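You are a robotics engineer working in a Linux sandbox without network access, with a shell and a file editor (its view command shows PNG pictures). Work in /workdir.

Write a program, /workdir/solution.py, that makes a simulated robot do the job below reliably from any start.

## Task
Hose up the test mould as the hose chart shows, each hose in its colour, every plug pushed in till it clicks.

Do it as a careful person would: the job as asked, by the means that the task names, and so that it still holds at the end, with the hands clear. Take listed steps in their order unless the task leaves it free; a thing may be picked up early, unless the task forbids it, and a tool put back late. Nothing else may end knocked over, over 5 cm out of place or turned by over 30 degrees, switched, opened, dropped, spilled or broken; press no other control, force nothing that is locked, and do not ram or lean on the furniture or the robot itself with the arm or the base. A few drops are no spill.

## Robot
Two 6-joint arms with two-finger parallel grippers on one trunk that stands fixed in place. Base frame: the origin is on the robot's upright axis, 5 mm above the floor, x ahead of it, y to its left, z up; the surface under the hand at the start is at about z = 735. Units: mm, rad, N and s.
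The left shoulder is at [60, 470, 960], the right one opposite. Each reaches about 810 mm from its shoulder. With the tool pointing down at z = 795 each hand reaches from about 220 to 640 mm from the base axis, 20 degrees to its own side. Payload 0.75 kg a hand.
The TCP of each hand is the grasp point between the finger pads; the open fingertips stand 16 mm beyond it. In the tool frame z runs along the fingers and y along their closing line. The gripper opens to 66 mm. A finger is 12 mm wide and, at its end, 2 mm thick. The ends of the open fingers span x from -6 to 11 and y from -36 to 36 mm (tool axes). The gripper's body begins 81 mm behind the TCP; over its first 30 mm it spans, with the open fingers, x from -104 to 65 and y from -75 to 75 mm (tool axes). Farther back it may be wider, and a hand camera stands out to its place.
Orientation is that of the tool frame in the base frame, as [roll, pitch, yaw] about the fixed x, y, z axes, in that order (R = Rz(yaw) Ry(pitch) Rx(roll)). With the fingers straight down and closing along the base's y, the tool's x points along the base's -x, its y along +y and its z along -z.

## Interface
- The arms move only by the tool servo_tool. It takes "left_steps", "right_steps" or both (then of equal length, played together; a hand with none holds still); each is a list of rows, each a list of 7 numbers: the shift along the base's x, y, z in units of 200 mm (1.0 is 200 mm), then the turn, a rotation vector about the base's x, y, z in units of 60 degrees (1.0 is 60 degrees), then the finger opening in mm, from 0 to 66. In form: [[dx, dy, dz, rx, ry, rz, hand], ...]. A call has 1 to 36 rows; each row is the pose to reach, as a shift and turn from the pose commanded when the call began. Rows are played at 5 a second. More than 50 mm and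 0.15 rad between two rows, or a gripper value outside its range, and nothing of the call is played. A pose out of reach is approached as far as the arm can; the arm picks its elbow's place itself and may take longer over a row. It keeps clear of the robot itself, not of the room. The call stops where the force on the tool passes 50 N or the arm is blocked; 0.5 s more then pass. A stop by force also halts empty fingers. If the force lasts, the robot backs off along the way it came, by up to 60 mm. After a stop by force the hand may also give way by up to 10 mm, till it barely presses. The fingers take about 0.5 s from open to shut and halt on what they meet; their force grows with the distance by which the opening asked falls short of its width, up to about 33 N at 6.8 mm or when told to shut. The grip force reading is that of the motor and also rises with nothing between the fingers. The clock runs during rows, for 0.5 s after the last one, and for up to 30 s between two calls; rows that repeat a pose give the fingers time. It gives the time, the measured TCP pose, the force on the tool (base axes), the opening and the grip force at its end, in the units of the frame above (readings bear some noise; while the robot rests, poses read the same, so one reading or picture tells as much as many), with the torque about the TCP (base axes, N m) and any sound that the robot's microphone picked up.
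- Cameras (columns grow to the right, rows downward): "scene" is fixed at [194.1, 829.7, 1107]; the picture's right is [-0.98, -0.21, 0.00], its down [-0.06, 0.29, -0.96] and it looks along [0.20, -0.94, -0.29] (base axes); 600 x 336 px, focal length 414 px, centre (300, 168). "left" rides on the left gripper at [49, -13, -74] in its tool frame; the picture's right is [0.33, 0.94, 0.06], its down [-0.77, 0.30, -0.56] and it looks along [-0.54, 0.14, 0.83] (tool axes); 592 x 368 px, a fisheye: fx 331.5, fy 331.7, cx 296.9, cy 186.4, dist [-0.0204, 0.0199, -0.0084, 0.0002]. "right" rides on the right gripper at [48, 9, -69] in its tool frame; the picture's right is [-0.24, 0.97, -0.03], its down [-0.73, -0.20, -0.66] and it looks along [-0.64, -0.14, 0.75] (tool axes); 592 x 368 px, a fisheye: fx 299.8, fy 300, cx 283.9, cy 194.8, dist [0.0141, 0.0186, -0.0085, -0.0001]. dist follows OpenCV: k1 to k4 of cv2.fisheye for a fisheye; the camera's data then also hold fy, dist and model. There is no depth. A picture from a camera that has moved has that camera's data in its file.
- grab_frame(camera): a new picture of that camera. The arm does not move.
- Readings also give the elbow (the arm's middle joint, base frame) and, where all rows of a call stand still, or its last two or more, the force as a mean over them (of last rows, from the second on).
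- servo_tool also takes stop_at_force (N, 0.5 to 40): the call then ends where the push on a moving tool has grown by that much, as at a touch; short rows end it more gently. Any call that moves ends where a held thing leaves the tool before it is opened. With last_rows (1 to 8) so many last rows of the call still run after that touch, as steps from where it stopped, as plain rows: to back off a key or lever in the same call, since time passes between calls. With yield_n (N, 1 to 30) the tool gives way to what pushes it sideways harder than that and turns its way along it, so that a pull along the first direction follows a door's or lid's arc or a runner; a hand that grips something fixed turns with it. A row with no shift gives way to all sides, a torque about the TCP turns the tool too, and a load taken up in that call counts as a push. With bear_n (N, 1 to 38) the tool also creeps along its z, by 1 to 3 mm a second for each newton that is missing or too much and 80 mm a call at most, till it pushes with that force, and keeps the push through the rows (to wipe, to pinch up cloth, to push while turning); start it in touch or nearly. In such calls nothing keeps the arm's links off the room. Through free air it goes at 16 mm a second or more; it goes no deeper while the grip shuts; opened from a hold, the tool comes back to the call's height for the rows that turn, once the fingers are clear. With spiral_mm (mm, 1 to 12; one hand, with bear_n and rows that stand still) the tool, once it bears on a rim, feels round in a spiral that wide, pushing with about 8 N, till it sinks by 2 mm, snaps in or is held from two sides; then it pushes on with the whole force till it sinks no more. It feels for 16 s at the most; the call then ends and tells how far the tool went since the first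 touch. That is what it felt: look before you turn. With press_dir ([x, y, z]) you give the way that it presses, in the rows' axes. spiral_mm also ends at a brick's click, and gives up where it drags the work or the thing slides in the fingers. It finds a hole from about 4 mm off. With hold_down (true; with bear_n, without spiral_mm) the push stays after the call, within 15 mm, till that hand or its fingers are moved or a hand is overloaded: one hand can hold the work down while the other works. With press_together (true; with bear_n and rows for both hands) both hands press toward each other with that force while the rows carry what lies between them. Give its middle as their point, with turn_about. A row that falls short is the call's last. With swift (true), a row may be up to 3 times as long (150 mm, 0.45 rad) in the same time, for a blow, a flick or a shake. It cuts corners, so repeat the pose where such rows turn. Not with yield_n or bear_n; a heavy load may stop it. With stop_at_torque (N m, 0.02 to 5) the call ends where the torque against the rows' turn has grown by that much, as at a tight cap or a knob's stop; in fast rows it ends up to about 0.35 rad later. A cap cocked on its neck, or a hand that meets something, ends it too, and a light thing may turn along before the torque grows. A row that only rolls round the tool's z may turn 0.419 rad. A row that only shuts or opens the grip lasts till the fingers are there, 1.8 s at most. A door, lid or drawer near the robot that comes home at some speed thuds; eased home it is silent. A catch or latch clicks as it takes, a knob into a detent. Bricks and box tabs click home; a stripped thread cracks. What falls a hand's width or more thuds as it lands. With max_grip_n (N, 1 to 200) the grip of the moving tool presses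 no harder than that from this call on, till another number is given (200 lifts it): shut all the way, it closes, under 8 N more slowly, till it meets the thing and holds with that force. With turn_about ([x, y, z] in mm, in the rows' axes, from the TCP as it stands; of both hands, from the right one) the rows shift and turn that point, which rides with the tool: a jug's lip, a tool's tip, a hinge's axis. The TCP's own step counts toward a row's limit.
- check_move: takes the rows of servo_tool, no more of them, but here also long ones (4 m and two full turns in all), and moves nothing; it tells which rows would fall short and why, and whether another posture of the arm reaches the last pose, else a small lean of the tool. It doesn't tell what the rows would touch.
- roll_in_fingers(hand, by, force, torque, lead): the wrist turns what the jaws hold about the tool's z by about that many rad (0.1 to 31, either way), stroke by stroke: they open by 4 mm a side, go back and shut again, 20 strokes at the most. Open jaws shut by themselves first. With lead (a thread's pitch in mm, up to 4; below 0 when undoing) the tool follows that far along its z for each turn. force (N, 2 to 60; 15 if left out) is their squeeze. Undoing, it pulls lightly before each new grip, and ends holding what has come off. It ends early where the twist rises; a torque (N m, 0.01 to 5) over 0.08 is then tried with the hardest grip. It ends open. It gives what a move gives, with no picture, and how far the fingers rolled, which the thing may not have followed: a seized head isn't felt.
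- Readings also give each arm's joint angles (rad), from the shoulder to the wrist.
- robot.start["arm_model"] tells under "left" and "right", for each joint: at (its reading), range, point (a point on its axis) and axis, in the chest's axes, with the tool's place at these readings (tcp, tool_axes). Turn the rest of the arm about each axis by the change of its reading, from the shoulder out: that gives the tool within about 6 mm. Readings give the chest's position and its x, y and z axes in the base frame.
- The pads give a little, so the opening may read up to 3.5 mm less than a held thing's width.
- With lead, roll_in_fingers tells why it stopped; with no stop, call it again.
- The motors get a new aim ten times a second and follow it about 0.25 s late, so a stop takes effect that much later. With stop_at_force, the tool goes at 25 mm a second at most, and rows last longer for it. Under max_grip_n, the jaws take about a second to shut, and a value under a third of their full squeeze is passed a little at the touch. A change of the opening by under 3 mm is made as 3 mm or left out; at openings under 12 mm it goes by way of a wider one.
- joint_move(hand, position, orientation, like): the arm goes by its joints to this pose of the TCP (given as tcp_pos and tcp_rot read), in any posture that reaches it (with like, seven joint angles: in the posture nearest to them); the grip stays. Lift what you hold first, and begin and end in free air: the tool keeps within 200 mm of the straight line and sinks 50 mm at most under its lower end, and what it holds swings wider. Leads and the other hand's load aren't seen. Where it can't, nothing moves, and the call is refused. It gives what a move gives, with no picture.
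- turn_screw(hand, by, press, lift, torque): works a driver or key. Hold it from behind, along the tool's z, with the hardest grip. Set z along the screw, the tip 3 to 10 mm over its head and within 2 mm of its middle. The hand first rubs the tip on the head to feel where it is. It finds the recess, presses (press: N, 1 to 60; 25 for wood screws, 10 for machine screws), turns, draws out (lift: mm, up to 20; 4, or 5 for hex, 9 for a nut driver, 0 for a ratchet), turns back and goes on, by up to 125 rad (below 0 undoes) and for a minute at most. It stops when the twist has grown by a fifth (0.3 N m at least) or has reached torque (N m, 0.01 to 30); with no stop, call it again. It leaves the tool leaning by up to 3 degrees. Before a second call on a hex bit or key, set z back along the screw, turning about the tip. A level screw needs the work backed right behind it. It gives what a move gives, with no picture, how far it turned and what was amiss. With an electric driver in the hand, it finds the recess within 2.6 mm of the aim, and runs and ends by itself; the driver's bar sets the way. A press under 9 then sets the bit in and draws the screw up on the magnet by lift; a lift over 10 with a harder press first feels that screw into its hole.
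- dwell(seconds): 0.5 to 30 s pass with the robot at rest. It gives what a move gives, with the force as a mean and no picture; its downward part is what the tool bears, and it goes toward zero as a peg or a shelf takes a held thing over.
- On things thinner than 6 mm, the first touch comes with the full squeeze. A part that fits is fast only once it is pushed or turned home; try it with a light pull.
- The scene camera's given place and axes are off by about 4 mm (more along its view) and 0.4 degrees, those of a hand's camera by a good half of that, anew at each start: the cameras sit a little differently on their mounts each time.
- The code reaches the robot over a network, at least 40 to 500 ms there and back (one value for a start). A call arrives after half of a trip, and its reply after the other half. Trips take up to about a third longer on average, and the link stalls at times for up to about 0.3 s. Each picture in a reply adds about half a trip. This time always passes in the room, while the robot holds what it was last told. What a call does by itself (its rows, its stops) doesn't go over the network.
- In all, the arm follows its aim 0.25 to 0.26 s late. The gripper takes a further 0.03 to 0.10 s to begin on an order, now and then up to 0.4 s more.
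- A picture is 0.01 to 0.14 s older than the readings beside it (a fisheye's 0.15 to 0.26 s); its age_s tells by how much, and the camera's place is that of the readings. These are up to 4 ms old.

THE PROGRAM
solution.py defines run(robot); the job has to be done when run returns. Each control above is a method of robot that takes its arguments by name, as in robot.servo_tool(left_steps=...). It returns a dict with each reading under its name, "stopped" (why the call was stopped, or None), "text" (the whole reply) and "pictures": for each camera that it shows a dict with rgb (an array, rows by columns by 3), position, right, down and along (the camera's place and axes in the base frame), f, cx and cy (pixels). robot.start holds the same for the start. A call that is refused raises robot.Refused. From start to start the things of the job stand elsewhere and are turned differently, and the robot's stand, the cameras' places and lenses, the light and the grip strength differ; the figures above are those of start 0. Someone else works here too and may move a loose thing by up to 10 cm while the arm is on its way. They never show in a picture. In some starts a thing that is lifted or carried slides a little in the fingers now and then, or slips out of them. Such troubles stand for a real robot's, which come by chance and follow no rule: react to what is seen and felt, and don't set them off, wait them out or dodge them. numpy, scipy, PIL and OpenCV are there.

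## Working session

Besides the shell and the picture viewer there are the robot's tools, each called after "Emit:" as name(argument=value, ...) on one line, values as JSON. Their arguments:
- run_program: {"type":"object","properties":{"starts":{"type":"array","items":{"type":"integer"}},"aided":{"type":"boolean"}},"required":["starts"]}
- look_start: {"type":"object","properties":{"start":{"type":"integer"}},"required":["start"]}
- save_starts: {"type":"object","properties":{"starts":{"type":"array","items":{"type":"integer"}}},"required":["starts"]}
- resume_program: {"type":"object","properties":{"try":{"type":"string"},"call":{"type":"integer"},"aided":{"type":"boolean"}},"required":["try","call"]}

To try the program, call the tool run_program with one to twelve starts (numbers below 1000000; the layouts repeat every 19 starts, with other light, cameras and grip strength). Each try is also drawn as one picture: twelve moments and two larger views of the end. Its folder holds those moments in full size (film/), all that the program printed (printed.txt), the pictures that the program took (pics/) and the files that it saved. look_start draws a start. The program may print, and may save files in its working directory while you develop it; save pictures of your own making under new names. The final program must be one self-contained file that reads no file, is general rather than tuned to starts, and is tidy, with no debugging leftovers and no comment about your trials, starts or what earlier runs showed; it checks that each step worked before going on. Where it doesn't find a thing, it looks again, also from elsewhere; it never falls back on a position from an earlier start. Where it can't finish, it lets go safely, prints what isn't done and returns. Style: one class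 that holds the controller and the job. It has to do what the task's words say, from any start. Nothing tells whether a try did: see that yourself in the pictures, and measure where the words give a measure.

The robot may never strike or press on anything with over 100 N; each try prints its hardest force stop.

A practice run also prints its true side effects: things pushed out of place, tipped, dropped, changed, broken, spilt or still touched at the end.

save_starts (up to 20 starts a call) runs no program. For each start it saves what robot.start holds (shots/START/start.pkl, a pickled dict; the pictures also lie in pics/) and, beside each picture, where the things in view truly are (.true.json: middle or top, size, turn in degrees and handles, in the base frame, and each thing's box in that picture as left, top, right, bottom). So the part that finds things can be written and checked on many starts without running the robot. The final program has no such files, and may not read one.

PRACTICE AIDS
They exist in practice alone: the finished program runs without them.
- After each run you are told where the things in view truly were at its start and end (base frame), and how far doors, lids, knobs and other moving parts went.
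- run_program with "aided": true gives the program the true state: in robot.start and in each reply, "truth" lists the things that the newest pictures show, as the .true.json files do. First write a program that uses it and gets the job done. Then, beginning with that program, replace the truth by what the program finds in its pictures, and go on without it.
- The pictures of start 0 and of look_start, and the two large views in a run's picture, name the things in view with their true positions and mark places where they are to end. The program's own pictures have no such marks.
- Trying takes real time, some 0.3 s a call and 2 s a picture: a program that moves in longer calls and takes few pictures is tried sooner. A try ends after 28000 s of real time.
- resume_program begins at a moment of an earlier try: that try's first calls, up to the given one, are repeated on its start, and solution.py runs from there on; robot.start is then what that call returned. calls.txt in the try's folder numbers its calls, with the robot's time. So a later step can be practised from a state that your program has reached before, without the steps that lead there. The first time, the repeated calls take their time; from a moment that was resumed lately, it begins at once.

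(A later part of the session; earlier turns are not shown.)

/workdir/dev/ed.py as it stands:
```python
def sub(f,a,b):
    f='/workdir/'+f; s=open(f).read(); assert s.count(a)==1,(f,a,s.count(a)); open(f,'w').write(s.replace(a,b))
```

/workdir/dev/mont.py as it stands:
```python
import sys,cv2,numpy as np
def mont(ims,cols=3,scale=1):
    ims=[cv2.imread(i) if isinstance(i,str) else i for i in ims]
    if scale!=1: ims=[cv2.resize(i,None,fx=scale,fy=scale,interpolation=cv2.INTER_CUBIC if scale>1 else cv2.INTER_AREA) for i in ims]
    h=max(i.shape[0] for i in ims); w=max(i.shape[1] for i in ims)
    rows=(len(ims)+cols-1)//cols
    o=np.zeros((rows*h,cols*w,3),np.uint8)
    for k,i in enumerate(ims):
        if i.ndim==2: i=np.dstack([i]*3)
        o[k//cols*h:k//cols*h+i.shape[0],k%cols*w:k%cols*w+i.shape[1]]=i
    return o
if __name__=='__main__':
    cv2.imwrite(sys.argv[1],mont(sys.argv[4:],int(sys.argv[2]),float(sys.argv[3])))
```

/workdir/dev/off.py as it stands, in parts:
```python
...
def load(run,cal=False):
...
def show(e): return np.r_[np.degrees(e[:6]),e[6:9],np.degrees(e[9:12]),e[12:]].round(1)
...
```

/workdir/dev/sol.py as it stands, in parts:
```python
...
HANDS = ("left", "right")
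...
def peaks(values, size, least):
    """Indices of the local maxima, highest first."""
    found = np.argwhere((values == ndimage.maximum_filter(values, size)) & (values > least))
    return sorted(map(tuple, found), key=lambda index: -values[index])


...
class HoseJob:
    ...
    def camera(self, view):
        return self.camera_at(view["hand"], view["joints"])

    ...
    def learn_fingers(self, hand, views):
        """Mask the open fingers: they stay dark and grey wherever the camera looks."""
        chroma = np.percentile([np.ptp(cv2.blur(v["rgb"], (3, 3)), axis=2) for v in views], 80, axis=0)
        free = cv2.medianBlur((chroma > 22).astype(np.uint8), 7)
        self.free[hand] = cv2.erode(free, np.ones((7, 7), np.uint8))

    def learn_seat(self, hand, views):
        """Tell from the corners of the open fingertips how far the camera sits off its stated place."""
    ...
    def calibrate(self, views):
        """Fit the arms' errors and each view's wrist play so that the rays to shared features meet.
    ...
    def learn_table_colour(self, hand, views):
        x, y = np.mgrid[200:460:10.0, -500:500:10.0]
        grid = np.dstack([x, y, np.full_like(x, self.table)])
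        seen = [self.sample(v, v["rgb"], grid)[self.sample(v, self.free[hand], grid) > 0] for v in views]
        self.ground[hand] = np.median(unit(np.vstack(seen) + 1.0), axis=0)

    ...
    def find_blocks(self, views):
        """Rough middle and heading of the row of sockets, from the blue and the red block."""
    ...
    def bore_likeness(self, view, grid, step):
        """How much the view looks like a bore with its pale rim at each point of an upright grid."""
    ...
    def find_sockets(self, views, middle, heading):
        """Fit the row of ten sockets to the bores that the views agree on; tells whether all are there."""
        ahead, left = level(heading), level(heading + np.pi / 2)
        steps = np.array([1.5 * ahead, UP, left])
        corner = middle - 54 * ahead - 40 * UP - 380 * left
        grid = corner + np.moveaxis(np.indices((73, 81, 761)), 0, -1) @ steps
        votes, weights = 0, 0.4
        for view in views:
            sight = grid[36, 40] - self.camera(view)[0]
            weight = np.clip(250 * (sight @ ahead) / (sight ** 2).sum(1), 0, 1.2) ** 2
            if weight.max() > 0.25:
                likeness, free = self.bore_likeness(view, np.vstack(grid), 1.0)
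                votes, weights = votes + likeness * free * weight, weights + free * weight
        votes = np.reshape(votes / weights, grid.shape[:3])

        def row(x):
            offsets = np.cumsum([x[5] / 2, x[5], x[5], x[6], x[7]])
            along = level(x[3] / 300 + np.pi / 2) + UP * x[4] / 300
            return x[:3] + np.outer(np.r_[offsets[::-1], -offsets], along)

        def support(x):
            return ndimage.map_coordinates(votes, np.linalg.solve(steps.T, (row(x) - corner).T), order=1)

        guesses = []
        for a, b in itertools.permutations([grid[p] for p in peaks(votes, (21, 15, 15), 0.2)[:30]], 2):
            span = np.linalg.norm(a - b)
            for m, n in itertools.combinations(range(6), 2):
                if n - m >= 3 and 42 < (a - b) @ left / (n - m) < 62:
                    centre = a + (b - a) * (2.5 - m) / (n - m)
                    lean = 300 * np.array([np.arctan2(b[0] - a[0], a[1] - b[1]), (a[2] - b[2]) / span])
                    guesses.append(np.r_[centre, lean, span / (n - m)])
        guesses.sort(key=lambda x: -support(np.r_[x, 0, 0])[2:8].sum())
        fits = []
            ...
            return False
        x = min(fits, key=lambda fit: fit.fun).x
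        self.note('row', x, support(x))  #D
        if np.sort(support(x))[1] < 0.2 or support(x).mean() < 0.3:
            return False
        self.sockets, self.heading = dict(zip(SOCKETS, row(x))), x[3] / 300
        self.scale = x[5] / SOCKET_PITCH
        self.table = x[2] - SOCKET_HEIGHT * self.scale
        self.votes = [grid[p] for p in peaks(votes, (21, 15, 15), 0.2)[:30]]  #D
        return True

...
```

```bash
cd /workdir && cat src/80_handle.py; cat dev/t38.py; cat dev/off.py; cat dev/build.py; cat dev/devtail.py
```

```text
    # ---------------------------------------------------------------- handling

    def above(self, hand, pos, axes):
        """The pose over this one that passes the hoses that are plugged in, leant less if the wrist needs it."""
        pos = pos + UP * max(self.table + CARRY_HEIGHT - pos[2], 0)
        leans = np.radians(np.arange(0, 31, 5))
        axes = axes @ turn(np.outer(leans, [0, 1, 0]))
        return pos, axes[np.argmin(leans + 5 * ramp(self.room(hand, pos, axes), 0.06, -0.3))]

    def carry(self, hand, *poses):
        """Move with something in the hand; tells whether it came along without catching."""
        return self.move(hand, *poses, step=16, rest=3, stop_at_force=CATCH_FORCE)

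    def let_go(self, hand):
        self.stay(hand, 2, 30)
        pos, axes = self.pose(hand)
        pos = pos + 50 * self.way_out(axes)
        self.move(hand, (pos, axes), self.above(hand, pos + 40 * UP, axes), step=16)

    def holds_plug(self, hand):
        return 13.5 < self.width(hand) / self.scale < 20.5

    def sight_plug(self, step, points):
        """The plug as it is seen from close above it, or None if it has gone."""
        hand, axes = step.hand, tool_axes(step.plug.heading, step.pitch)
        pos = step.plug.place - axes @ HOLD + 70 * self.way_out(axes) + self.sidestep(step.plug, axes, points)[1]
        opening = 66 if self.hand_clearance(pos, axes, 66) > 10 else 30
        self.move(hand, self.above(hand, pos + 40 * UP, axes), self.above(hand, pos, axes), opening=opening, rest=5)
        self.note('VIEW hover')  #D
        view = self.look(hand)
        for spread in ((4, 4, 5, 2.5, 2.5), (12, 10, 6, 5, 2.5)):
            plug = self.fit_plug(step.plug, [view], spread)
            self.note('sight', (plug.place - step.plug.place).round(), np.degrees([plug.heading - step.plug.heading, plug.tilt]).round(), round(plug.place[2] - self.table), round(plug.score, 2))  #D
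            if plug.score > LEAST_MATCH and not any(plug.overlaps(self.seated(socket)) for socket in self.filled):
                return plug
        return None

    def grip(self, hand, plug, radius, axes, points):
        """Come down round a plug or a piece of hose, easing aside the hoses overhead, and shut the fingers.

        Gives the shift that leads out from under those hoses."""
        (along, across), (right, left) = self.sidestep(plug, axes, points), self.gaps(plug, radius, points)
        pos, way = plug.place - 2 * plug.axis + (left - right) / 2 * axes[:, 1] - axes @ HOLD, self.way_out(axes)
        out, near = along + across, pos + 25 * way
        if np.linalg.norm(across) < 8:
            near += along                                            # a hose that hangs low is pushed along lower down
        self.move(hand, self.above(hand, pos + out + 55 * way, axes), opening=left + right, rest=2)
        self.move(hand, (pos + out + 55 * way, axes), (pos + out + 25 * way, axes), (near, axes), step=12, rest=3)
        self.trim(hand, near, axes)
        if out.any():
            self.move(hand, (near - 13 * way, axes), (pos + 12 * way, axes), step=6, rest=3)
        self.move(hand, (pos + 10 * way, axes), (pos, axes), (pos - 4 * UP, axes), step=6, rest=3)
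        self.note('down', (self.pose(hand)[0] - pos).round(1), self.force(hand).round(), round(left + right), 'side', round(along @ plug.axis), round(across @ axes[:, 1]))  #D
        if self.pose(hand)[0][2] > pos[2] + 2:
            self.move(hand, (pos - 4 * UP, axes), step=3, rest=3)
        self.stay(hand, 3, 0)
        return out

    def take(self, hand, plug, pitch, points):
        """Grip the plug's sleeve and lift it; gives how it lies in the tool frame, or None if that failed."""
        radius = PLUG_RADIUS * self.scale
        if plug.place[2] < self.table + radius + 5:
            plug = replace(plug, place=np.r_[plug.place[:2], self.table + radius], tilt=plug.tilt * (abs(plug.tilt) > 0.1))
        out = self.grip(hand, plug, radius, tool_axes(plug.heading, pitch + plug.tilt), points)
        pos, axes = self.pose(hand)
        held = replace(plug.moved(-pos @ axes, axes.T), heading=np.pi)
        held.place[1] = 0
        self.note('grip', self.width(hand), round(self.scale, 3), held.place.round(1), np.degrees(held.tilt).round(1))  #D
        if not self.holds_plug(hand):
            return None
        low = pos + out + UP * max(self.table + 15 - plug.place[2], 0)
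        if self.carry(hand, (low, axes), self.above(hand, low + 50 * self.way_out(axes), axes)) and self.holds_plug(hand):
            return held
        self.note('lost', self.width(hand), self.force(hand))  #D
        self.move(hand, (low + 10 * UP, axes), step=12)
        return None

    def tip(self, plug):
        return plug.place + NIPPLE_END * self.scale * plug.axis

    def inspect(self, view, held):
        """How the plug lies in the tool frame now, or None if it isn't properly held."""
        frame = self.pose_at(view["hand"], view["joints"])
        for spread in ((4, 1, 4, 0.7, 3), (7, 1, 7, 1, 7)):
            seen = self.fit_plug(held, [view], spread, frame)
            self.note('inspect', view['opening'], (np.array([held.axis, [0, 1, 0], np.cross(held.axis, [0, 1, 0])]) @ (self.tip(seen) - self.tip(held))).round(1), np.degrees([seen.heading - np.pi, seen.tilt - held.tilt]).round(1), round(seen.score, 2))  #D
            if seen.score > LEAST_MATCH + 0.08:
                return seen
        return seen if seen.score > LEAST_MATCH else None

    def bore_offset(self, view, socket):
        """How far a close view shows the socket's bore from where it is mapped."""
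        steps = 0.25 * np.array([UP, level(self.heading + np.pi / 2)])
        offsets = (np.moveaxis(np.indices((129, 129)), 0, -1) - 64) @ steps
        likeness, _ = self.bore_likeness(view, self.sockets[socket] + offsets, 0.25)
        self.note('bore', offsets.reshape(-1, 3)[likeness.argmax()].round(1), likeness.max().round(2))  #D
        return offsets.reshape(-1, 3)[likeness.argmax()] * (likeness.max() > 0.65)

    def push(self, hand, tip, pos, axes):
        """Feel for the socket that the tip meets at this pose and press the plug home; tells whether it clicked.

        The arm is far softer sideways than lengthwise, so each joint is led by what it yields to the force."""
        frame = self.row_frame()[1]
        ahead, aim = frame[:, 0], pos + axes @ tip

        def gone():
            at, at_axes = self.pose(hand)
            return (at + at_axes @ tip - aim) @ frame

        for depth in (-16, -9, -4, 0, 2, 4):
            self.move(hand, (pos + depth * ahead, axes), step=4, rest=3)
            self.note('  step', depth, gone().round(1), (self.force(hand) @ frame).round())  #D
            if (depth > -9 and gone()[0] < depth - 1.3) or (depth > -16 and np.hypot(*gone()[1:]) > 6):
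                break
        slack, clicked = self.slack[hand], False
        for force in PUSH_FORCES:
            depth, *aside = gone()
            if clicked or np.hypot(*aside) > 6 or depth > 22 or (force > 12 and depth < 2) or (force > 19 and depth < 5):
                break
            self.lean(hand, self.joints_for(hand, pos + frame @ gone() + ahead, axes) + slack + self.give(hand, tip, force * ahead))
            self.note('  lean', force, gone().round(1), np.degrees(rotvec(self.pose(hand)[1] @ axes.T) @ frame).round(1), (self.force(hand) @ frame).round(), self.width(hand))  #D
            clicked = "snap" in self.reply["text"]
        self.note('pushed', clicked, force, gone().round(1))  #D
        self.lean(hand, self.joints_for(hand, pos + frame @ gone(), axes))
        return clicked

    def bring(self, hand, held, socket):
        """Carry the held plug over the hoses and down before its socket; tells whether it got there."""
        ahead, (at, at_axes) = level(self.heading), self.pose(hand)
        pos, axes, _ = self.insertion(hand, socket, self.tip(held), held.tilt)
        back = at - max(75 - self.before_row(at), 0) * ahead
        return self.carry(hand, self.above(hand, back, at_axes), self.above(hand, pos - 50 * ahead, axes), (pos - 42 * ahead, axes))

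    def plug_in(self, hand, held, socket):
        """Aim the held plug at the bore and push, a little off that aim after a miss; tells whether it clicked."""
        ahead, left, _ = self.row_frame()[1].T
        aims = list(AIMS)
        for _ in range(len(AIMS) + 3):
            pos, axes, strain = self.insertion(hand, socket, self.tip(held), held.tilt)
            if not aims or strain > 15 or not self.holds_plug(hand):
                break
            self.move(hand, (pos - 42 * ahead, axes), (pos - 28 * ahead, axes), step=10, rest=5)
            self.note('VIEW bore', held.place.round(2).tolist(), round(held.tilt, 4), held.colour)  #D
            view, before = self.look(hand), held
            held = self.inspect(view, before)
            if not held:
                break
            if abs(held.tilt - before.tilt) < 0.08 and np.linalg.norm(self.tip(held) - self.tip(before)) < 6:
                pos, axes, _ = self.insertion(hand, socket, self.tip(held), held.tilt)
                pos = pos + self.bore_offset(view, socket) + aims.pop(0) @ np.array([left, UP])
                if self.push(hand, self.tip(held), pos, axes):
                    return True
                self.move(hand, (self.pose(hand)[0] - 35 * ahead, axes), step=6)
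        return False

    def put_down(self, step, held):
        """Lay the held plug on a free spot near its socket."""
        hand, (pos, axes) = step.hand, self.free_spot(step, held)
        self.note('put down', pos.round())  #D
        self.carry(hand, self.above(hand, *self.pose(hand)), self.above(hand, pos, axes), (pos, axes))

    def connect(self, step):
        """Put one plug into its socket; tells whether it clicked."""
        hand, points, clicked = step.hand, self.obstacles(step.hose, step.plug.place), False
        self.note('STEP', step.socket, hand, round(np.degrees(step.pitch)), step.plug.place.round(), round(np.degrees(step.plug.heading)))  #D
        plug = self.sight_plug(step, points)
        held = plug and self.take(hand, plug, step.pitch, points)
        if held:
            pos, axes = self.pose(hand)
            if not self.bring(hand, held, step.socket):
                self.note('lost on the way', self.width(hand), self.force(hand))  #D
                if self.width(hand) > 3:
                    self.carry(hand, self.above(hand, *self.pose(hand)), (pos, axes), (pos - 50 * UP, axes))
            elif self.plug_in(hand, held, step.socket):
                clicked = True
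            elif self.holds_plug(hand):
                self.put_down(step, held)
        self.let_go(hand)
        return clicked

    def drag(self, step):
        """Draw a plug that can't be taken where it lies along the table, by its hose; gives the hand used."""
        hand, hold, pitch = self.hose_hold(step)
        self.note('SHIFT', step.socket, hand, step.plug.place.round(), hold.place.round())  #D
        axes = tool_axes(hold.heading, pitch)
        self.move(hand, self.above(hand, hold.place + 110 * UP, axes))
        self.grip(hand, hold, HOSE_RADIUS + 2, axes, self.obstacles(step.hose, hold.place))
        self.note('hose grip', self.width(hand))  #D
        if 2 < self.width(hand) < 10:
            pos = self.pose(hand)[0] + 8 * UP
            shift = self.best_drag(step, hand, pos, axes)
            self.note('hose drag', shift.round())  #D
            self.carry(hand, (pos, axes), (pos + shift, axes))
        self.let_go(hand)
        return hand
from off import *
j,V=load('014_start9')
for h in HANDS:
    own=[v for v in V if v['hand']==h]; j.learn_fingers(h,own[:3]); j.learn_table_colour(h,own[:3]); j.learn_fingers(h,own); j.learn_seat(h,own)
j.calibrate(V); j.note=print; r=j.find_blocks(V); print(r); t0=time.time(); print(j.find_sockets(V,*r),time.time()-t0); print((j.sockets['A']-r[0])@turn(r[1]*UP))
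print(j.find_sockets(V,j.row_frame()[0],j.heading))
for v in sorted(V,key=lambda v:np.linalg.norm(j.camera(v)[0]-j.sockets['A']))[:6]:
    for s in 'AB': j.bore_offset(v,s)
import os; os.environ["OMP_NUM_THREADS"]=os.environ["OPENBLAS_NUM_THREADS"]="1"
import sys,pickle,glob,os,time; sys.path.insert(0,'/workdir/dev')
from sol import *
from mont import mont
def stream(p):
    f=open(p,'rb'); L=[]
    while True:
        try: L.append(pickle.load(f))
        except EOFError: return L
class Rep:
    n=0
def load(run,cal=False):
    if isinstance(run,int): run=os.path.basename(glob.glob(f'/workdir/runs/00[56]_start{run}')[0])
    L=stream(f'/workdir/runs/{run}/calls.pkl'); R=Rep(); R.start=L[0][2]; j=HoseJob(R); j.note=lambda *a:None; V=[]; T={}
    for n,(name,kw,d) in enumerate(L):
        for t in d.get('truth',[]): T[t['name'],tuple(np.round(np.array(t['centre'])/1.).astype(int))]=t
        if name=='grab_frame' and kw['camera']!='scene':
            R.grab_frame=lambda camera:d; V.append(j.look(kw['camera'])); V[-1]['n']=n; V[-1]['truth']=d.get('truth')
        elif name=='servo_tool': j.reply=d
    U=[]
    for t in T.values():
        if not any(u['name']==t['name'] and np.linalg.norm(np.subtract(u['centre'],t['centre']))<6 for u in U): U.append(t)
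    j.T=U; j.L=L
    if cal:
        j.errors,j.free,j.seat,Q=pickle.load(open(f'/workdir/w/cal_{run}.pkl','rb'))
        for v,q in zip(V,Q): v['read']=v['joints']; v['joints']=q
        for h in HANDS: j.learn_table_colour(h,[v for v in V if v['hand']==h][:3])
        if os.path.exists(f'/workdir/w/row_{run}.pkl') and cal>1: j.sockets,j.heading,_=pickle.load(open(f'/workdir/w/row_{run}.pkl','rb')); j.scale=np.linalg.norm(j.sockets['1']-j.sockets['2'])/52.6; j.table=j.sockets['3'][2]-47.5*j.scale
    j.runname=run
    return j,V
def show(e): return np.r_[np.degrees(e[:6]),e[6:9],np.degrees(e[9:12]),e[12:]].round(1)
import re,ast
def full(run):
    """job with the run's state, views by call number, tagged views"""
    j,V=load(run); j.S=stream(f'/workdir/runs/{run}/state.pkl'); j.__dict__.update(j.S[0][1]); j.V={v['n']:v for v in V}; j.tags=[]; sock=None
    for l in open(f'/workdir/runs/{run}/log.txt'):
        m=re.match(r'\[(\d+) \d+\] (STEP|VIEW) (\w*) ?(.*)',l)
        if m and m[2]=='STEP': sock=m[3]
        elif m and int(m[1])+1 in j.V: j.tags.append((m[3],sock,j.V[int(m[1])+1],m[4]))
    return j
def at(j,n): j.__dict__.update([d for k,d in j.S if k<=n][-1])
def heldof(txt):
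    m=re.match(r'(\[.*\]) (\S+) (\d)',txt); return Plug(int(m[3]),np.array(ast.literal_eval(m[1])),np.pi,float(m[2]))
def trueplugs(j,v,gauge=0):
    P=[]
    for t in v['truth'] or []:
        if 'plug' in t['name']:
            p=Plug(COLOURS.index(t['name'].split()[0]),np.array(t['centre'])+gauge,np.radians(t['yaw']+90),np.radians(t['tilt']-90)); p.place=p.place-11.7*j.scale*p.axis; P.append(p)
    return P
def gauge(j):
    """map minus truth, from the seated plugs"""
    D=[]; F=j.S[-1][1]['filled']
    for v in list(j.V.values())[-12:]:
        for p in trueplugs(j,v):
            D+=[j.seated(s).place-p.place for s in F if np.linalg.norm(j.seated(s).place-p.place)<16]
    return np.mean(D,0)
import sys,glob,re
mode=sys.argv[1] if len(sys.argv)>1 else 'dev'
src=''.join(open(f).read() for f in sorted(glob.glob('/workdir/src/*.py')))
dev=src+open('/workdir/dev/devtail.py').read()
open('/workdir/dev/sol.py','w').write(dev)
if mode=='final':
    out=''.join(l for l in src.splitlines(True) if not l.rstrip().endswith('#D')).rstrip()+'\n\n\ndef run(robot):\n    HoseJob(robot).run()\n'
elif mode=='dev':
    out=dev+(open(sys.argv[2]).read() if len(sys.argv)>2 else '')
if mode!='lib': open('/workdir/solution.py','w').write(out)
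    def note(self, *a):
        with open('log.txt', 'a') as f:
            print('[%d %.0f]' % (getattr(self.robot, 'n', 0), self.reply.get('time', 0)), *a, file=f)

    def keep(self):
        d = {k: v for k, v in self.__dict__.items() if k not in ('robot', 'reply', 'hoses', 'hose_map', 'cal', 'votes', 'note', 'find_row')}
        with open('state.pkl', 'ab') as f: _pickle.dump((self.robot.n, d), f)


import pickle as _pickle, time as _time
np.set_printoptions(precision=2, suppress=True, linewidth=200, legacy='1.25')


class Spy:
    def __init__(s, robot):
        s.r = robot; s.start = robot.start; s.Refused = robot.Refused; s.n = 0; s.truth = robot.start.get('truth')
        s.f = open('calls.pkl', 'wb'); _pickle.dump(('start', {}, robot.start), s.f)

    def __getattr__(s, name):
        def call(**kw):
            d = getattr(s.r, name)(**kw); s.n += 1
            if 'truth' in d: s.truth = d['truth']
            _pickle.dump((name, kw, d), s.f); s.f.flush()
            ex = [l for l in d['text'].split('\n') if not l.startswith(('left_', 'right_', 'time', 'chest', 'taken')) and 'allow a turn' not in l]
            if ex:
                with open('log.txt', 'a') as f: print('[%d]   >>' % s.n, ex, file=f)
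            return d
        return call


def _stream(p):
    f = open(p, 'rb')
    while True:
        try: yield _pickle.load(f)
        except EOFError: return


def run(robot):
    spy = Spy(robot)
    if 'RESUME' in globals():
        name, n = RESUME
        for k, (call, kw, d) in zip(range(n + 1), _stream(f'/workdir/runs/{name}/calls.pkl')):
            if k == 0:
                spy.start = d; job = HoseJob(spy); spy.f.seek(0); spy.f.truncate(); _pickle.dump(('start', {}, d), spy.f)
            if call == 'servo_tool':
                job.reply = d
                for h in HANDS:
                    if h + '_steps' in kw: job.opening[h] = kw[h + '_steps'][-1][6]
        for k, d in _stream(f'/workdir/runs/{name}/state.pkl'):
            if k <= n: job.__dict__.update({a: b for a, b in d.items() if a != 'opening'})
        job.find_row = lambda attempt: True
    else:
        job = HoseJob(spy)
    (experiment if 'experiment' in globals() else HoseJob.run)(job)
```

```bash
cd /workdir && cat dev/ed.py && python3 - <<'E'
import sys; sys.path.insert(0,'dev')
from ed import sub
sub('50_row','''        grid = corner + np.moveaxis(np.indices((73, 81, 761)), 0, -1) @ steps
        votes, weights = 0, 0.4
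        for view in views:
            sight = grid[36, 40] - self.camera(view)[0]
            weight = np.clip(250 * (sight @ ahead) / (sight ** 2).sum(1), 0, 1.2) ** 2
            if weight.max() > 0.25:
                likeness, free = self.bore_likeness(view, np.vstack(grid), 1.0)
                votes, weights = votes + likeness * free * weight, weights + free * weight
        votes = np.reshape(votes / weights, grid.shape[:3])
''','''        face = corner + np.moveaxis(np.indices((81, 761)), 0, -1) @ steps[1:]
        votes, weights = np.zeros((2, 73, 81, 761), np.float32)
        for view in views:
            sight = face[40] + 54 * ahead - self.camera(view)[0]
            weight = np.clip(250 * (sight @ ahead) / (sight ** 2).sum(1), 0, 1.2) ** 2
            for layer in range(len(votes) * int(weight.max() > 0.25)):
                likeness, free = self.bore_likeness(view, face + layer * steps[0], 1.0)
                votes[layer] += likeness * free * weight
                weights[layer] += free * weight
        votes /= weights + 0.4
''')
sub('50_row','[grid[p] for p in peaks(votes, (21, 15, 15), 0.2)[:30]], 2)','[corner + p @ steps for p in peaks(votes, (21, 15, 15), 0.2)[:30]], 2)')
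sub('50_row','''        self.votes = [grid[p] for p in peaks(votes, (21, 15, 15), 0.2)[:30]]  #D
''','')
sub('50_row','''        votes /= weights + 0.4
''','''        votes /= weights + 0.4
        self.votes = votes  #D
''')
E
python3 dev/build.py lib; cat > dev/t38.py <<'E'
from off import *
import resource
j,V=load(sys.argv[1]); V=V[:30]
for h in HANDS:
    own=[v for v in V if v['hand']==h]; j.learn_fingers(h,own[:5]); j.learn_table_colour(h,own[:5])
print('blocks first',j.find_blocks(V[:10]))
for h in HANDS:
    own=[v for v in V if v['hand']==h];j.learn_fingers(h,own); j.learn_seat(h,own)
j.calibrate(V); j.note=print; r=j.find_blocks(V); print(r); t0=time.time(); print(j.find_sockets(V,*r),time.time()-t0)
print({h:show(j.errors[h]) for h in HANDS})
print(resource.getrusage(resource.RUSAGE_SELF).ru_maxrss/1e3,'MB')
for t in j.T:
    if 'plug' not in t['name'] and 'hose' not in t['name']: print(t['name'],t['centre'],t.get('yaw'))
cv2.imwrite('w/a.png',np.vstack([j.votes.max(0)[::-1,::-1],j.votes.max(1)[:,::-1]])*300)
mont('w/b.png',5,0.5,[v['rgb'] for v in V]) if 0 else None
cv2.imwrite('w/b.png',cv2.resize(np.vstack([np.hstack([v['rgb'][::-1,::-1,::-1] for v in V[k:k+5]]) for k in range(0,30,5)]),None,fx=.6,fy=.6,interpolation=cv2.INTER_AREA))
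E
python3 dev/t38.py 016_start29
```

```text
def sub(f,a,b):
    f='/workdir/'+f; s=open(f).read(); assert s.count(a)==1,(f,a,s.count(a)); open(f,'w').write(s.replace(a,b))
blocks first (array([ 503.47, -132.69,  789.5 ]), -0.19739555984988075)
(array([ 657.9, -125.1,  789.5]), 0.46911203548529384)
row [594.67 -45.15 807.95  84.67 -30.54  53.3   97.13  44.51] [ 0.12  0.1   0.39  0.07  0.06  0.15 -0.02  0.28  0.    0.  ]
False 7.8416032791137695
{'left': array([-0.4, -0.1,  0.2,  2.9, -1.3,  1. , -0.3, -0.2, -0.5,  0.1,  0.1,  0. ,  2.6,  1. ,  3.6]), 'right': array([-0. , -0.3, -0.4, -1.3,  0.7, -0.1, -0.1,  0.5,  0. ,  0.3,  0.1, -0.1, -2.6, -1. , -3.6])}
1047.76 MBTraceback (most recent call last):
  File "<stdin>", line 3, in <module>
  File "/workdir/dev/ed.py", line 2, in sub
    f='/workdir/'+f; s=open(f).read(); assert s.count(a)==1,(f,a,s.count(a)); open(f,'w').write(s.replace(a,b))
                       ~~~~^^^
FileNotFoundError: [Errno 2] No such file or directory: '/workdir/50_row'
Traceback (most recent call last):
  File "/workdir/dev/t38.py", line 14, in <module>
    cv2.imwrite('w/a.png',np.vstack([j.votes.max(0)[::-1,::-1],j.votes.max(1)[:,::-1]])*300)
                                     ^^^^^^^
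AttributeError: 'HoseJob' object has no attribute 'votes'. Did you mean: 'hoses'?
```

```bash
cd /workdir && cat > dev/ed.py <<'E'
def sub(f,a,b):
    f='/workdir/'+(f if '.' in f else f'src/{f}.py'); s=open(f).read(); assert s.count(a)==1,(f,a,s.count(a)); open(f,'w').write(s.replace(a,b))
E
python3 - <<'E'
import sys; sys.path.insert(0,'dev')
from ed import sub
sub('50_row','''        grid = corner + np.moveaxis(np.indices((73, 81, 761)), 0, -1) @ steps
        votes, weights = 0, 0.4
        for view in views:
            sight = grid[36, 40] - self.camera(view)[0]
            weight = np.clip(250 * (sight @ ahead) / (sight ** 2).sum(1), 0, 1.2) ** 2
            if weight.max() > 0.25:
                likeness, free = self.bore_likeness(view, np.vstack(grid), 1.0)
                votes, weights = votes + likeness * free * weight, weights + free * weight
        votes = np.reshape(votes / weights, grid.shape[:3])
''','''        face = corner + np.moveaxis(np.indices((81, 761)), 0, -1) @ steps[1:]
        votes, weights = np.zeros((2, 73, 81, 761), np.float32)
        for view in views:
            sight = face[40] + 54 * ahead - self.camera(view)[0]
            weight = np.clip(250 * (sight @ ahead) / (sight ** 2).sum(1), 0, 1.2) ** 2
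            for layer in range(len(votes) if weight.max() > 0.25 else 0):
                likeness, free = self.bore_likeness(view, face + layer * steps[0], 1.0)
                votes[layer] += likeness * free * weight
                weights[layer] += free * weight
        votes /= weights + 0.4
        self.votes = votes  #D
''')
sub('50_row','[grid[p] for p in peaks(votes, (21, 15, 15), 0.2)[:30]], 2)','[corner + p @ steps for p in peaks(votes, (21, 15, 15), 0.2)[:30]], 2)')
sub('50_row','''        self.votes = [grid[p] for p in peaks(votes, (21, 15, 15), 0.2)[:30]]  #D
''','')
E
python3 dev/build.py lib; python3 dev/t38.py 016_start29
```

```text
blocks first (array([ 503.47, -132.69,  789.5 ]), -0.19739555984988075)
(array([ 657.9, -125.1,  789.5]), 0.46911203548529384)
row [594.62 -45.01 807.8   84.66 -30.84  53.31  96.68  44.79] [ 0.14  0.1   0.38  0.07  0.06  0.15 -0.02  0.28  0.    0.  ]
False 5.66564679145813
{'left': array([-0.4, -0.1,  0.2,  2.9, -1.3,  1. , -0.3, -0.2, -0.5,  0.1,  0.1,  0. ,  2.6,  1. ,  3.6]), 'right': array([-0. , -0.3, -0.4, -1.3,  0.7, -0.1, -0.1,  0.5,  0. ,  0.3,  0.1, -0.1, -2.6, -1. , -3.6])}
340.4 MB[ WARN:0@14.140] global loadsave.cpp:1063 imwrite_ Unsupported depth image for selected encoder is fallbacked to CV_8U.
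```

View /workdir/w/b.png

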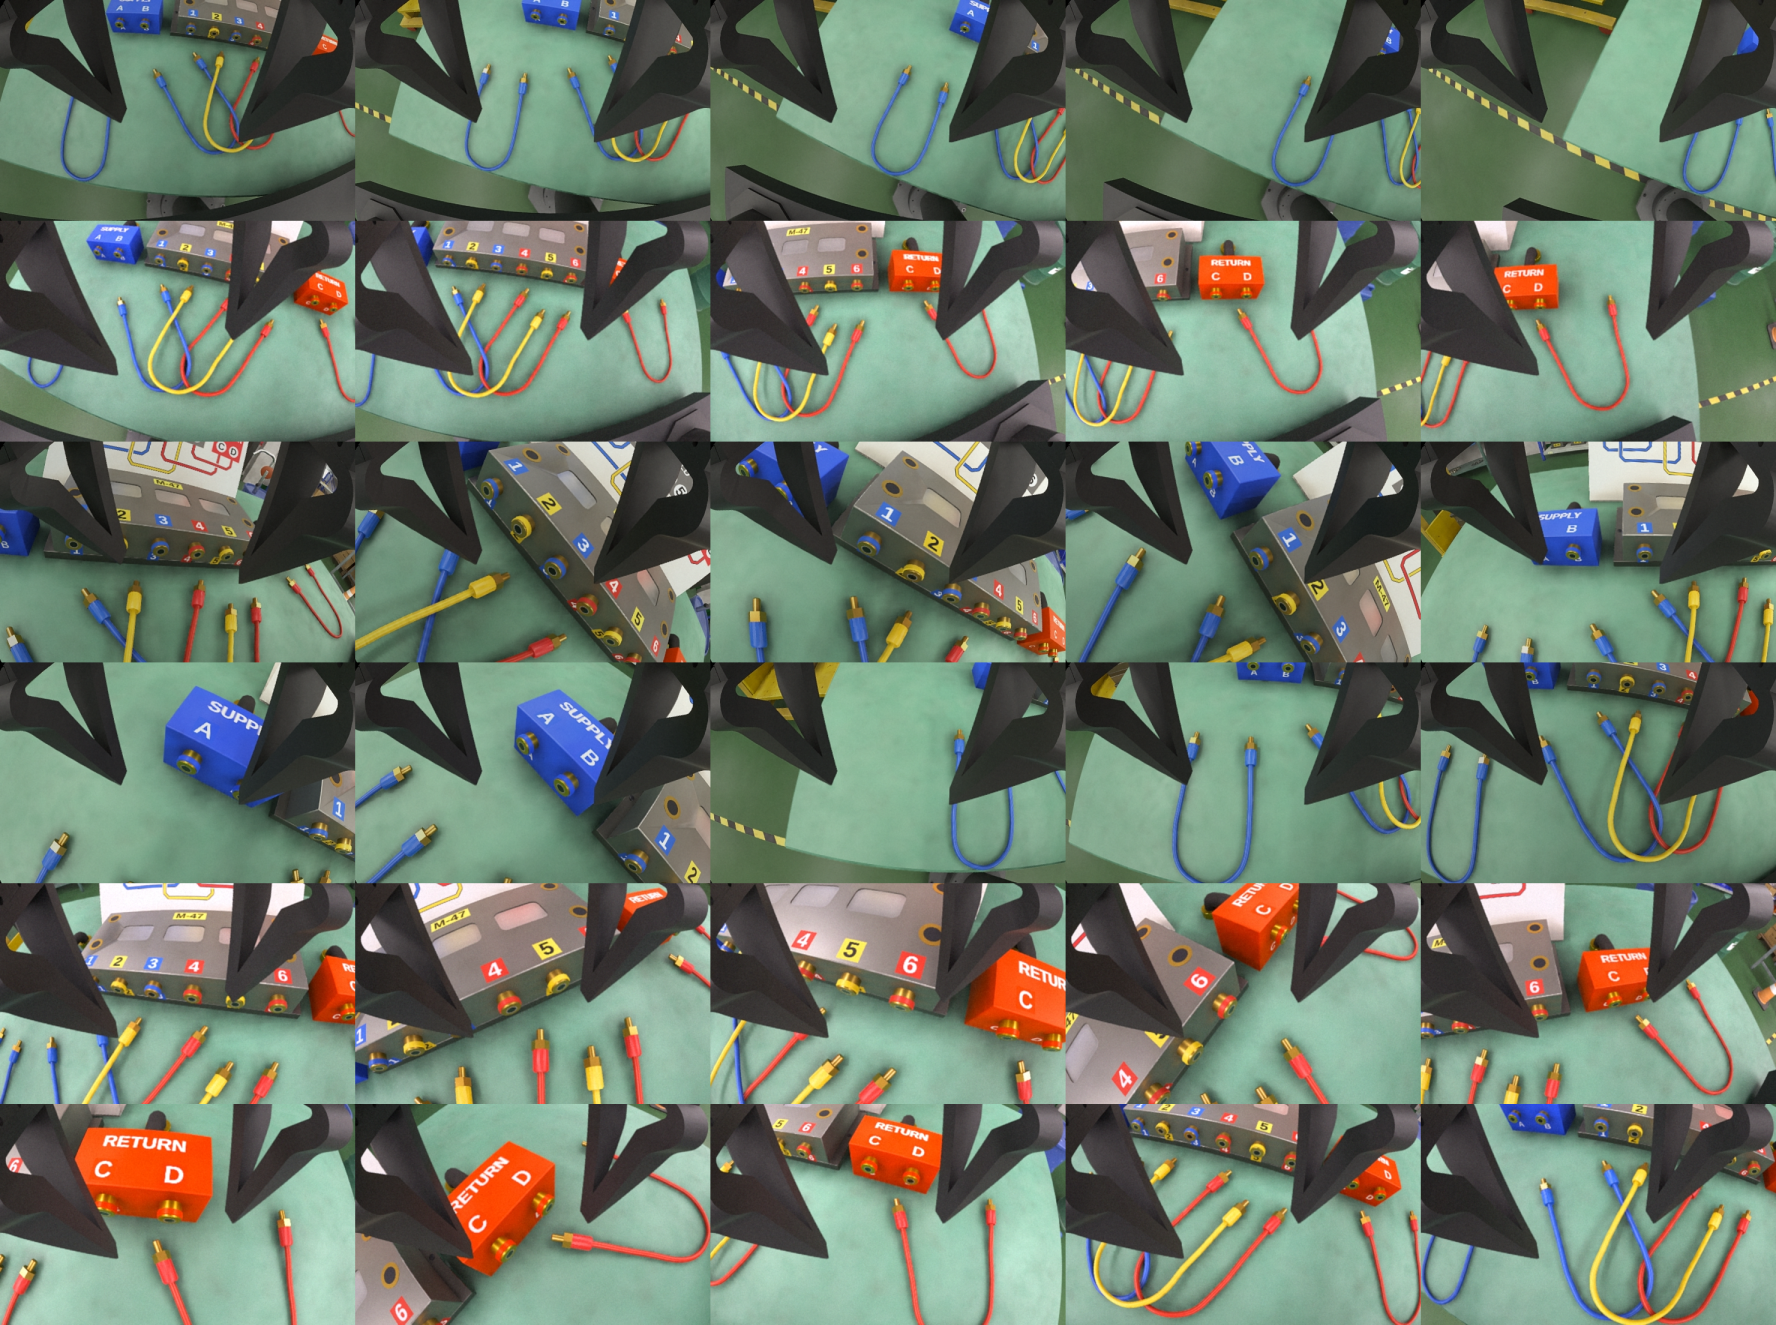

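Emit:
save_starts(starts=[1000,1001,1002,1003,1004,1005,1006,1007,1008,1009,1010,1011,1012,1013,1014,1015,1016,1017,1018,1019])

```text
shots/1000: start.pkl, pics/000_scene.true.json, pics/000_right.true.json, pics/000_left.true.json
shots/1001: start.pkl, pics/000_scene.true.json, pics/000_right.true.json, pics/000_left.true.json
shots/1002: start.pkl, pics/000_scene.true.json, pics/000_right.true.json, pics/000_left.true.json
shots/1003: start.pkl, pics/000_scene.true.json, pics/000_right.true.json, pics/000_left.true.json
shots/1004: start.pkl, pics/000_scene.true.json, pics/000_right.true.json, pics/000_left.true.json
shots/1005: start.pkl, pics/000_scene.true.json, pics/000_right.true.json, pics/000_left.true.json
shots/1006: start.pkl, pics/000_scene.true.json, pics/000_right.true.json, pics/000_left.true.json
shots/1007: start.pkl, pics/000_scene.true.json, pics/000_right.true.json, pics/000_left.true.json
shots/1008: start.pkl, pics/000_scene.true.json, pics/000_right.true.json, pics/000_left.true.json
shots/1009: start.pkl, pics/000_scene.true.json, pics/000_right.true.json, pics/000_left.true.json
shots/1010: start.pkl, pics/000_scene.true.json, pics/000_right.true.json, pics/000_left.true.json
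shots/1011: start.pkl, pics/000_scene.true.json, pics/000_right.true.json, pics/000_left.true.json
shots/1012: start.pkl, pics/000_scene.true.json, pics/000_right.true.json, pics/000_left.true.json
shots/1013: start.pkl, pics/000_scene.true.json, pics/000_right.true.json, pics/000_left.true.json
shots/1014: start.pkl, pics/000_scene.true.json, pics/000_right.true.json, pics/000_left.true.json
shots/1015: start.pkl, pics/000_scene.true.json, pics/000_right.true.json, pics/000_left.true.json
shots/1016: start.pkl, pics/000_scene.true.json, pics/000_right.true.json, pics/000_left.true.json
shots/1017: start.pkl, pics/000_scene.true.json, pics/000_right.true.json, pics/000_left.true.json
shots/1018: start.pkl, pics/000_scene.true.json, pics/000_right.true.json, pics/000_left.true.json
shots/1019: start.pkl, pics/000_scene.true.json, pics/000_right.true.json, pics/000_left.true.json
```

Emit:
save_starts(starts=[700020,700021,700022,700023,700024,700025,700026,700027,700028,700029,700030,700031,700032,700033,700034,700035,700036,700037,700038,700039])

```text
shots/700020: start.pkl, pics/000_scene.true.json, pics/000_right.true.json, pics/000_left.true.json
shots/700021: start.pkl, pics/000_scene.true.json, pics/000_right.true.json, pics/000_left.true.json
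shots/700022: start.pkl, pics/000_scene.true.json, pics/000_right.true.json, pics/000_left.true.json
shots/700023: start.pkl, pics/000_scene.true.json, pics/000_right.true.json, pics/000_left.true.json
shots/700024: start.pkl, pics/000_scene.true.json, pics/000_right.true.json, pics/000_left.true.json
shots/700025: start.pkl, pics/000_scene.true.json, pics/000_right.true.json, pics/000_left.true.json
shots/700026: start.pkl, pics/000_scene.true.json, pics/000_right.true.json, pics/000_left.true.json
shots/700027: start.pkl, pics/000_scene.true.json, pics/000_right.true.json, pics/000_left.true.json
shots/700028: start.pkl, pics/000_scene.true.json, pics/000_right.true.json, pics/000_left.true.json
shots/700029: start.pkl, pics/000_scene.true.json, pics/000_right.true.json, pics/000_left.true.json
shots/700030: start.pkl, pics/000_scene.true.json, pics/000_right.true.json, pics/000_left.true.json
shots/700031: start.pkl, pics/000_scene.true.json, pics/000_right.true.json, pics/000_left.true.json
shots/700032: start.pkl, pics/000_scene.true.json, pics/000_right.true.json, pics/000_left.true.json
shots/700033: start.pkl, pics/000_scene.true.json, pics/000_right.true.json, pics/000_left.true.json
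shots/700034: start.pkl, pics/000_scene.true.json, pics/000_right.true.json, pics/000_left.true.json
shots/700035: start.pkl, pics/000_scene.true.json, pics/000_right.true.json, pics/000_left.true.json
shots/700036: start.pkl, pics/000_scene.true.json, pics/000_right.true.json, pics/000_left.true.json
shots/700037: start.pkl, pics/000_scene.true.json, pics/000_right.true.json, pics/000_left.true.json
shots/700038: start.pkl, pics/000_scene.true.json, pics/000_right.true.json, pics/000_left.true.json
shots/700039: start.pkl, pics/000_scene.true.json, pics/000_right.true.json, pics/000_left.true.json
```

```bash
cd /workdir && python3 - <<'E'
import pickle,json,cv2,numpy as np
S=list(range(1000,1020))+list(range(700020,700040))
T=[];H=[]
for s in S:
    d=pickle.load(open(f'shots/{s}/start.pkl','rb'))
    best=None
    for c in ('scene','left','right'):
        J=json.load(open(f'shots/{s}/pics/000_{c}.true.json'))
        J=J if isinstance(J,list) else J.get('things',J)
        for t in J:
            if 'chart' in t['name']:
                b=t['box']; a=(b[2]-b[0])*(b[3]-b[1])
                if c=='scene': best=(a,c,b)
    im=np.zeros((150,200,3),np.uint8)
    if best:
        l,t,r,b=map(int,best[2]); im=cv2.resize(d['pictures'][best[1]]['rgb'][max(t,0):b,max(l,0):r,::-1],(200,150),interpolation=cv2.INTER_CUBIC)
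    cv2.putText(im,str(s),(2,12),0,.4,(0,255,0)); T.append(im)
    H.append(np.hstack([cv2.resize(d['pictures'][c]['rgb'][::-1,::-1,::-1],(222,138),interpolation=cv2.INTER_AREA) for c in ('left','right')]))
cv2.imwrite('w/a.png',np.vstack([np.hstack(T[k:k+8]) for k in range(0,40,8)]))
cv2.imwrite('w/b.png',np.vstack([np.hstack(H[k:k+4]) for k in range(0,40,4)]))
E
```

```text
(no output)
```

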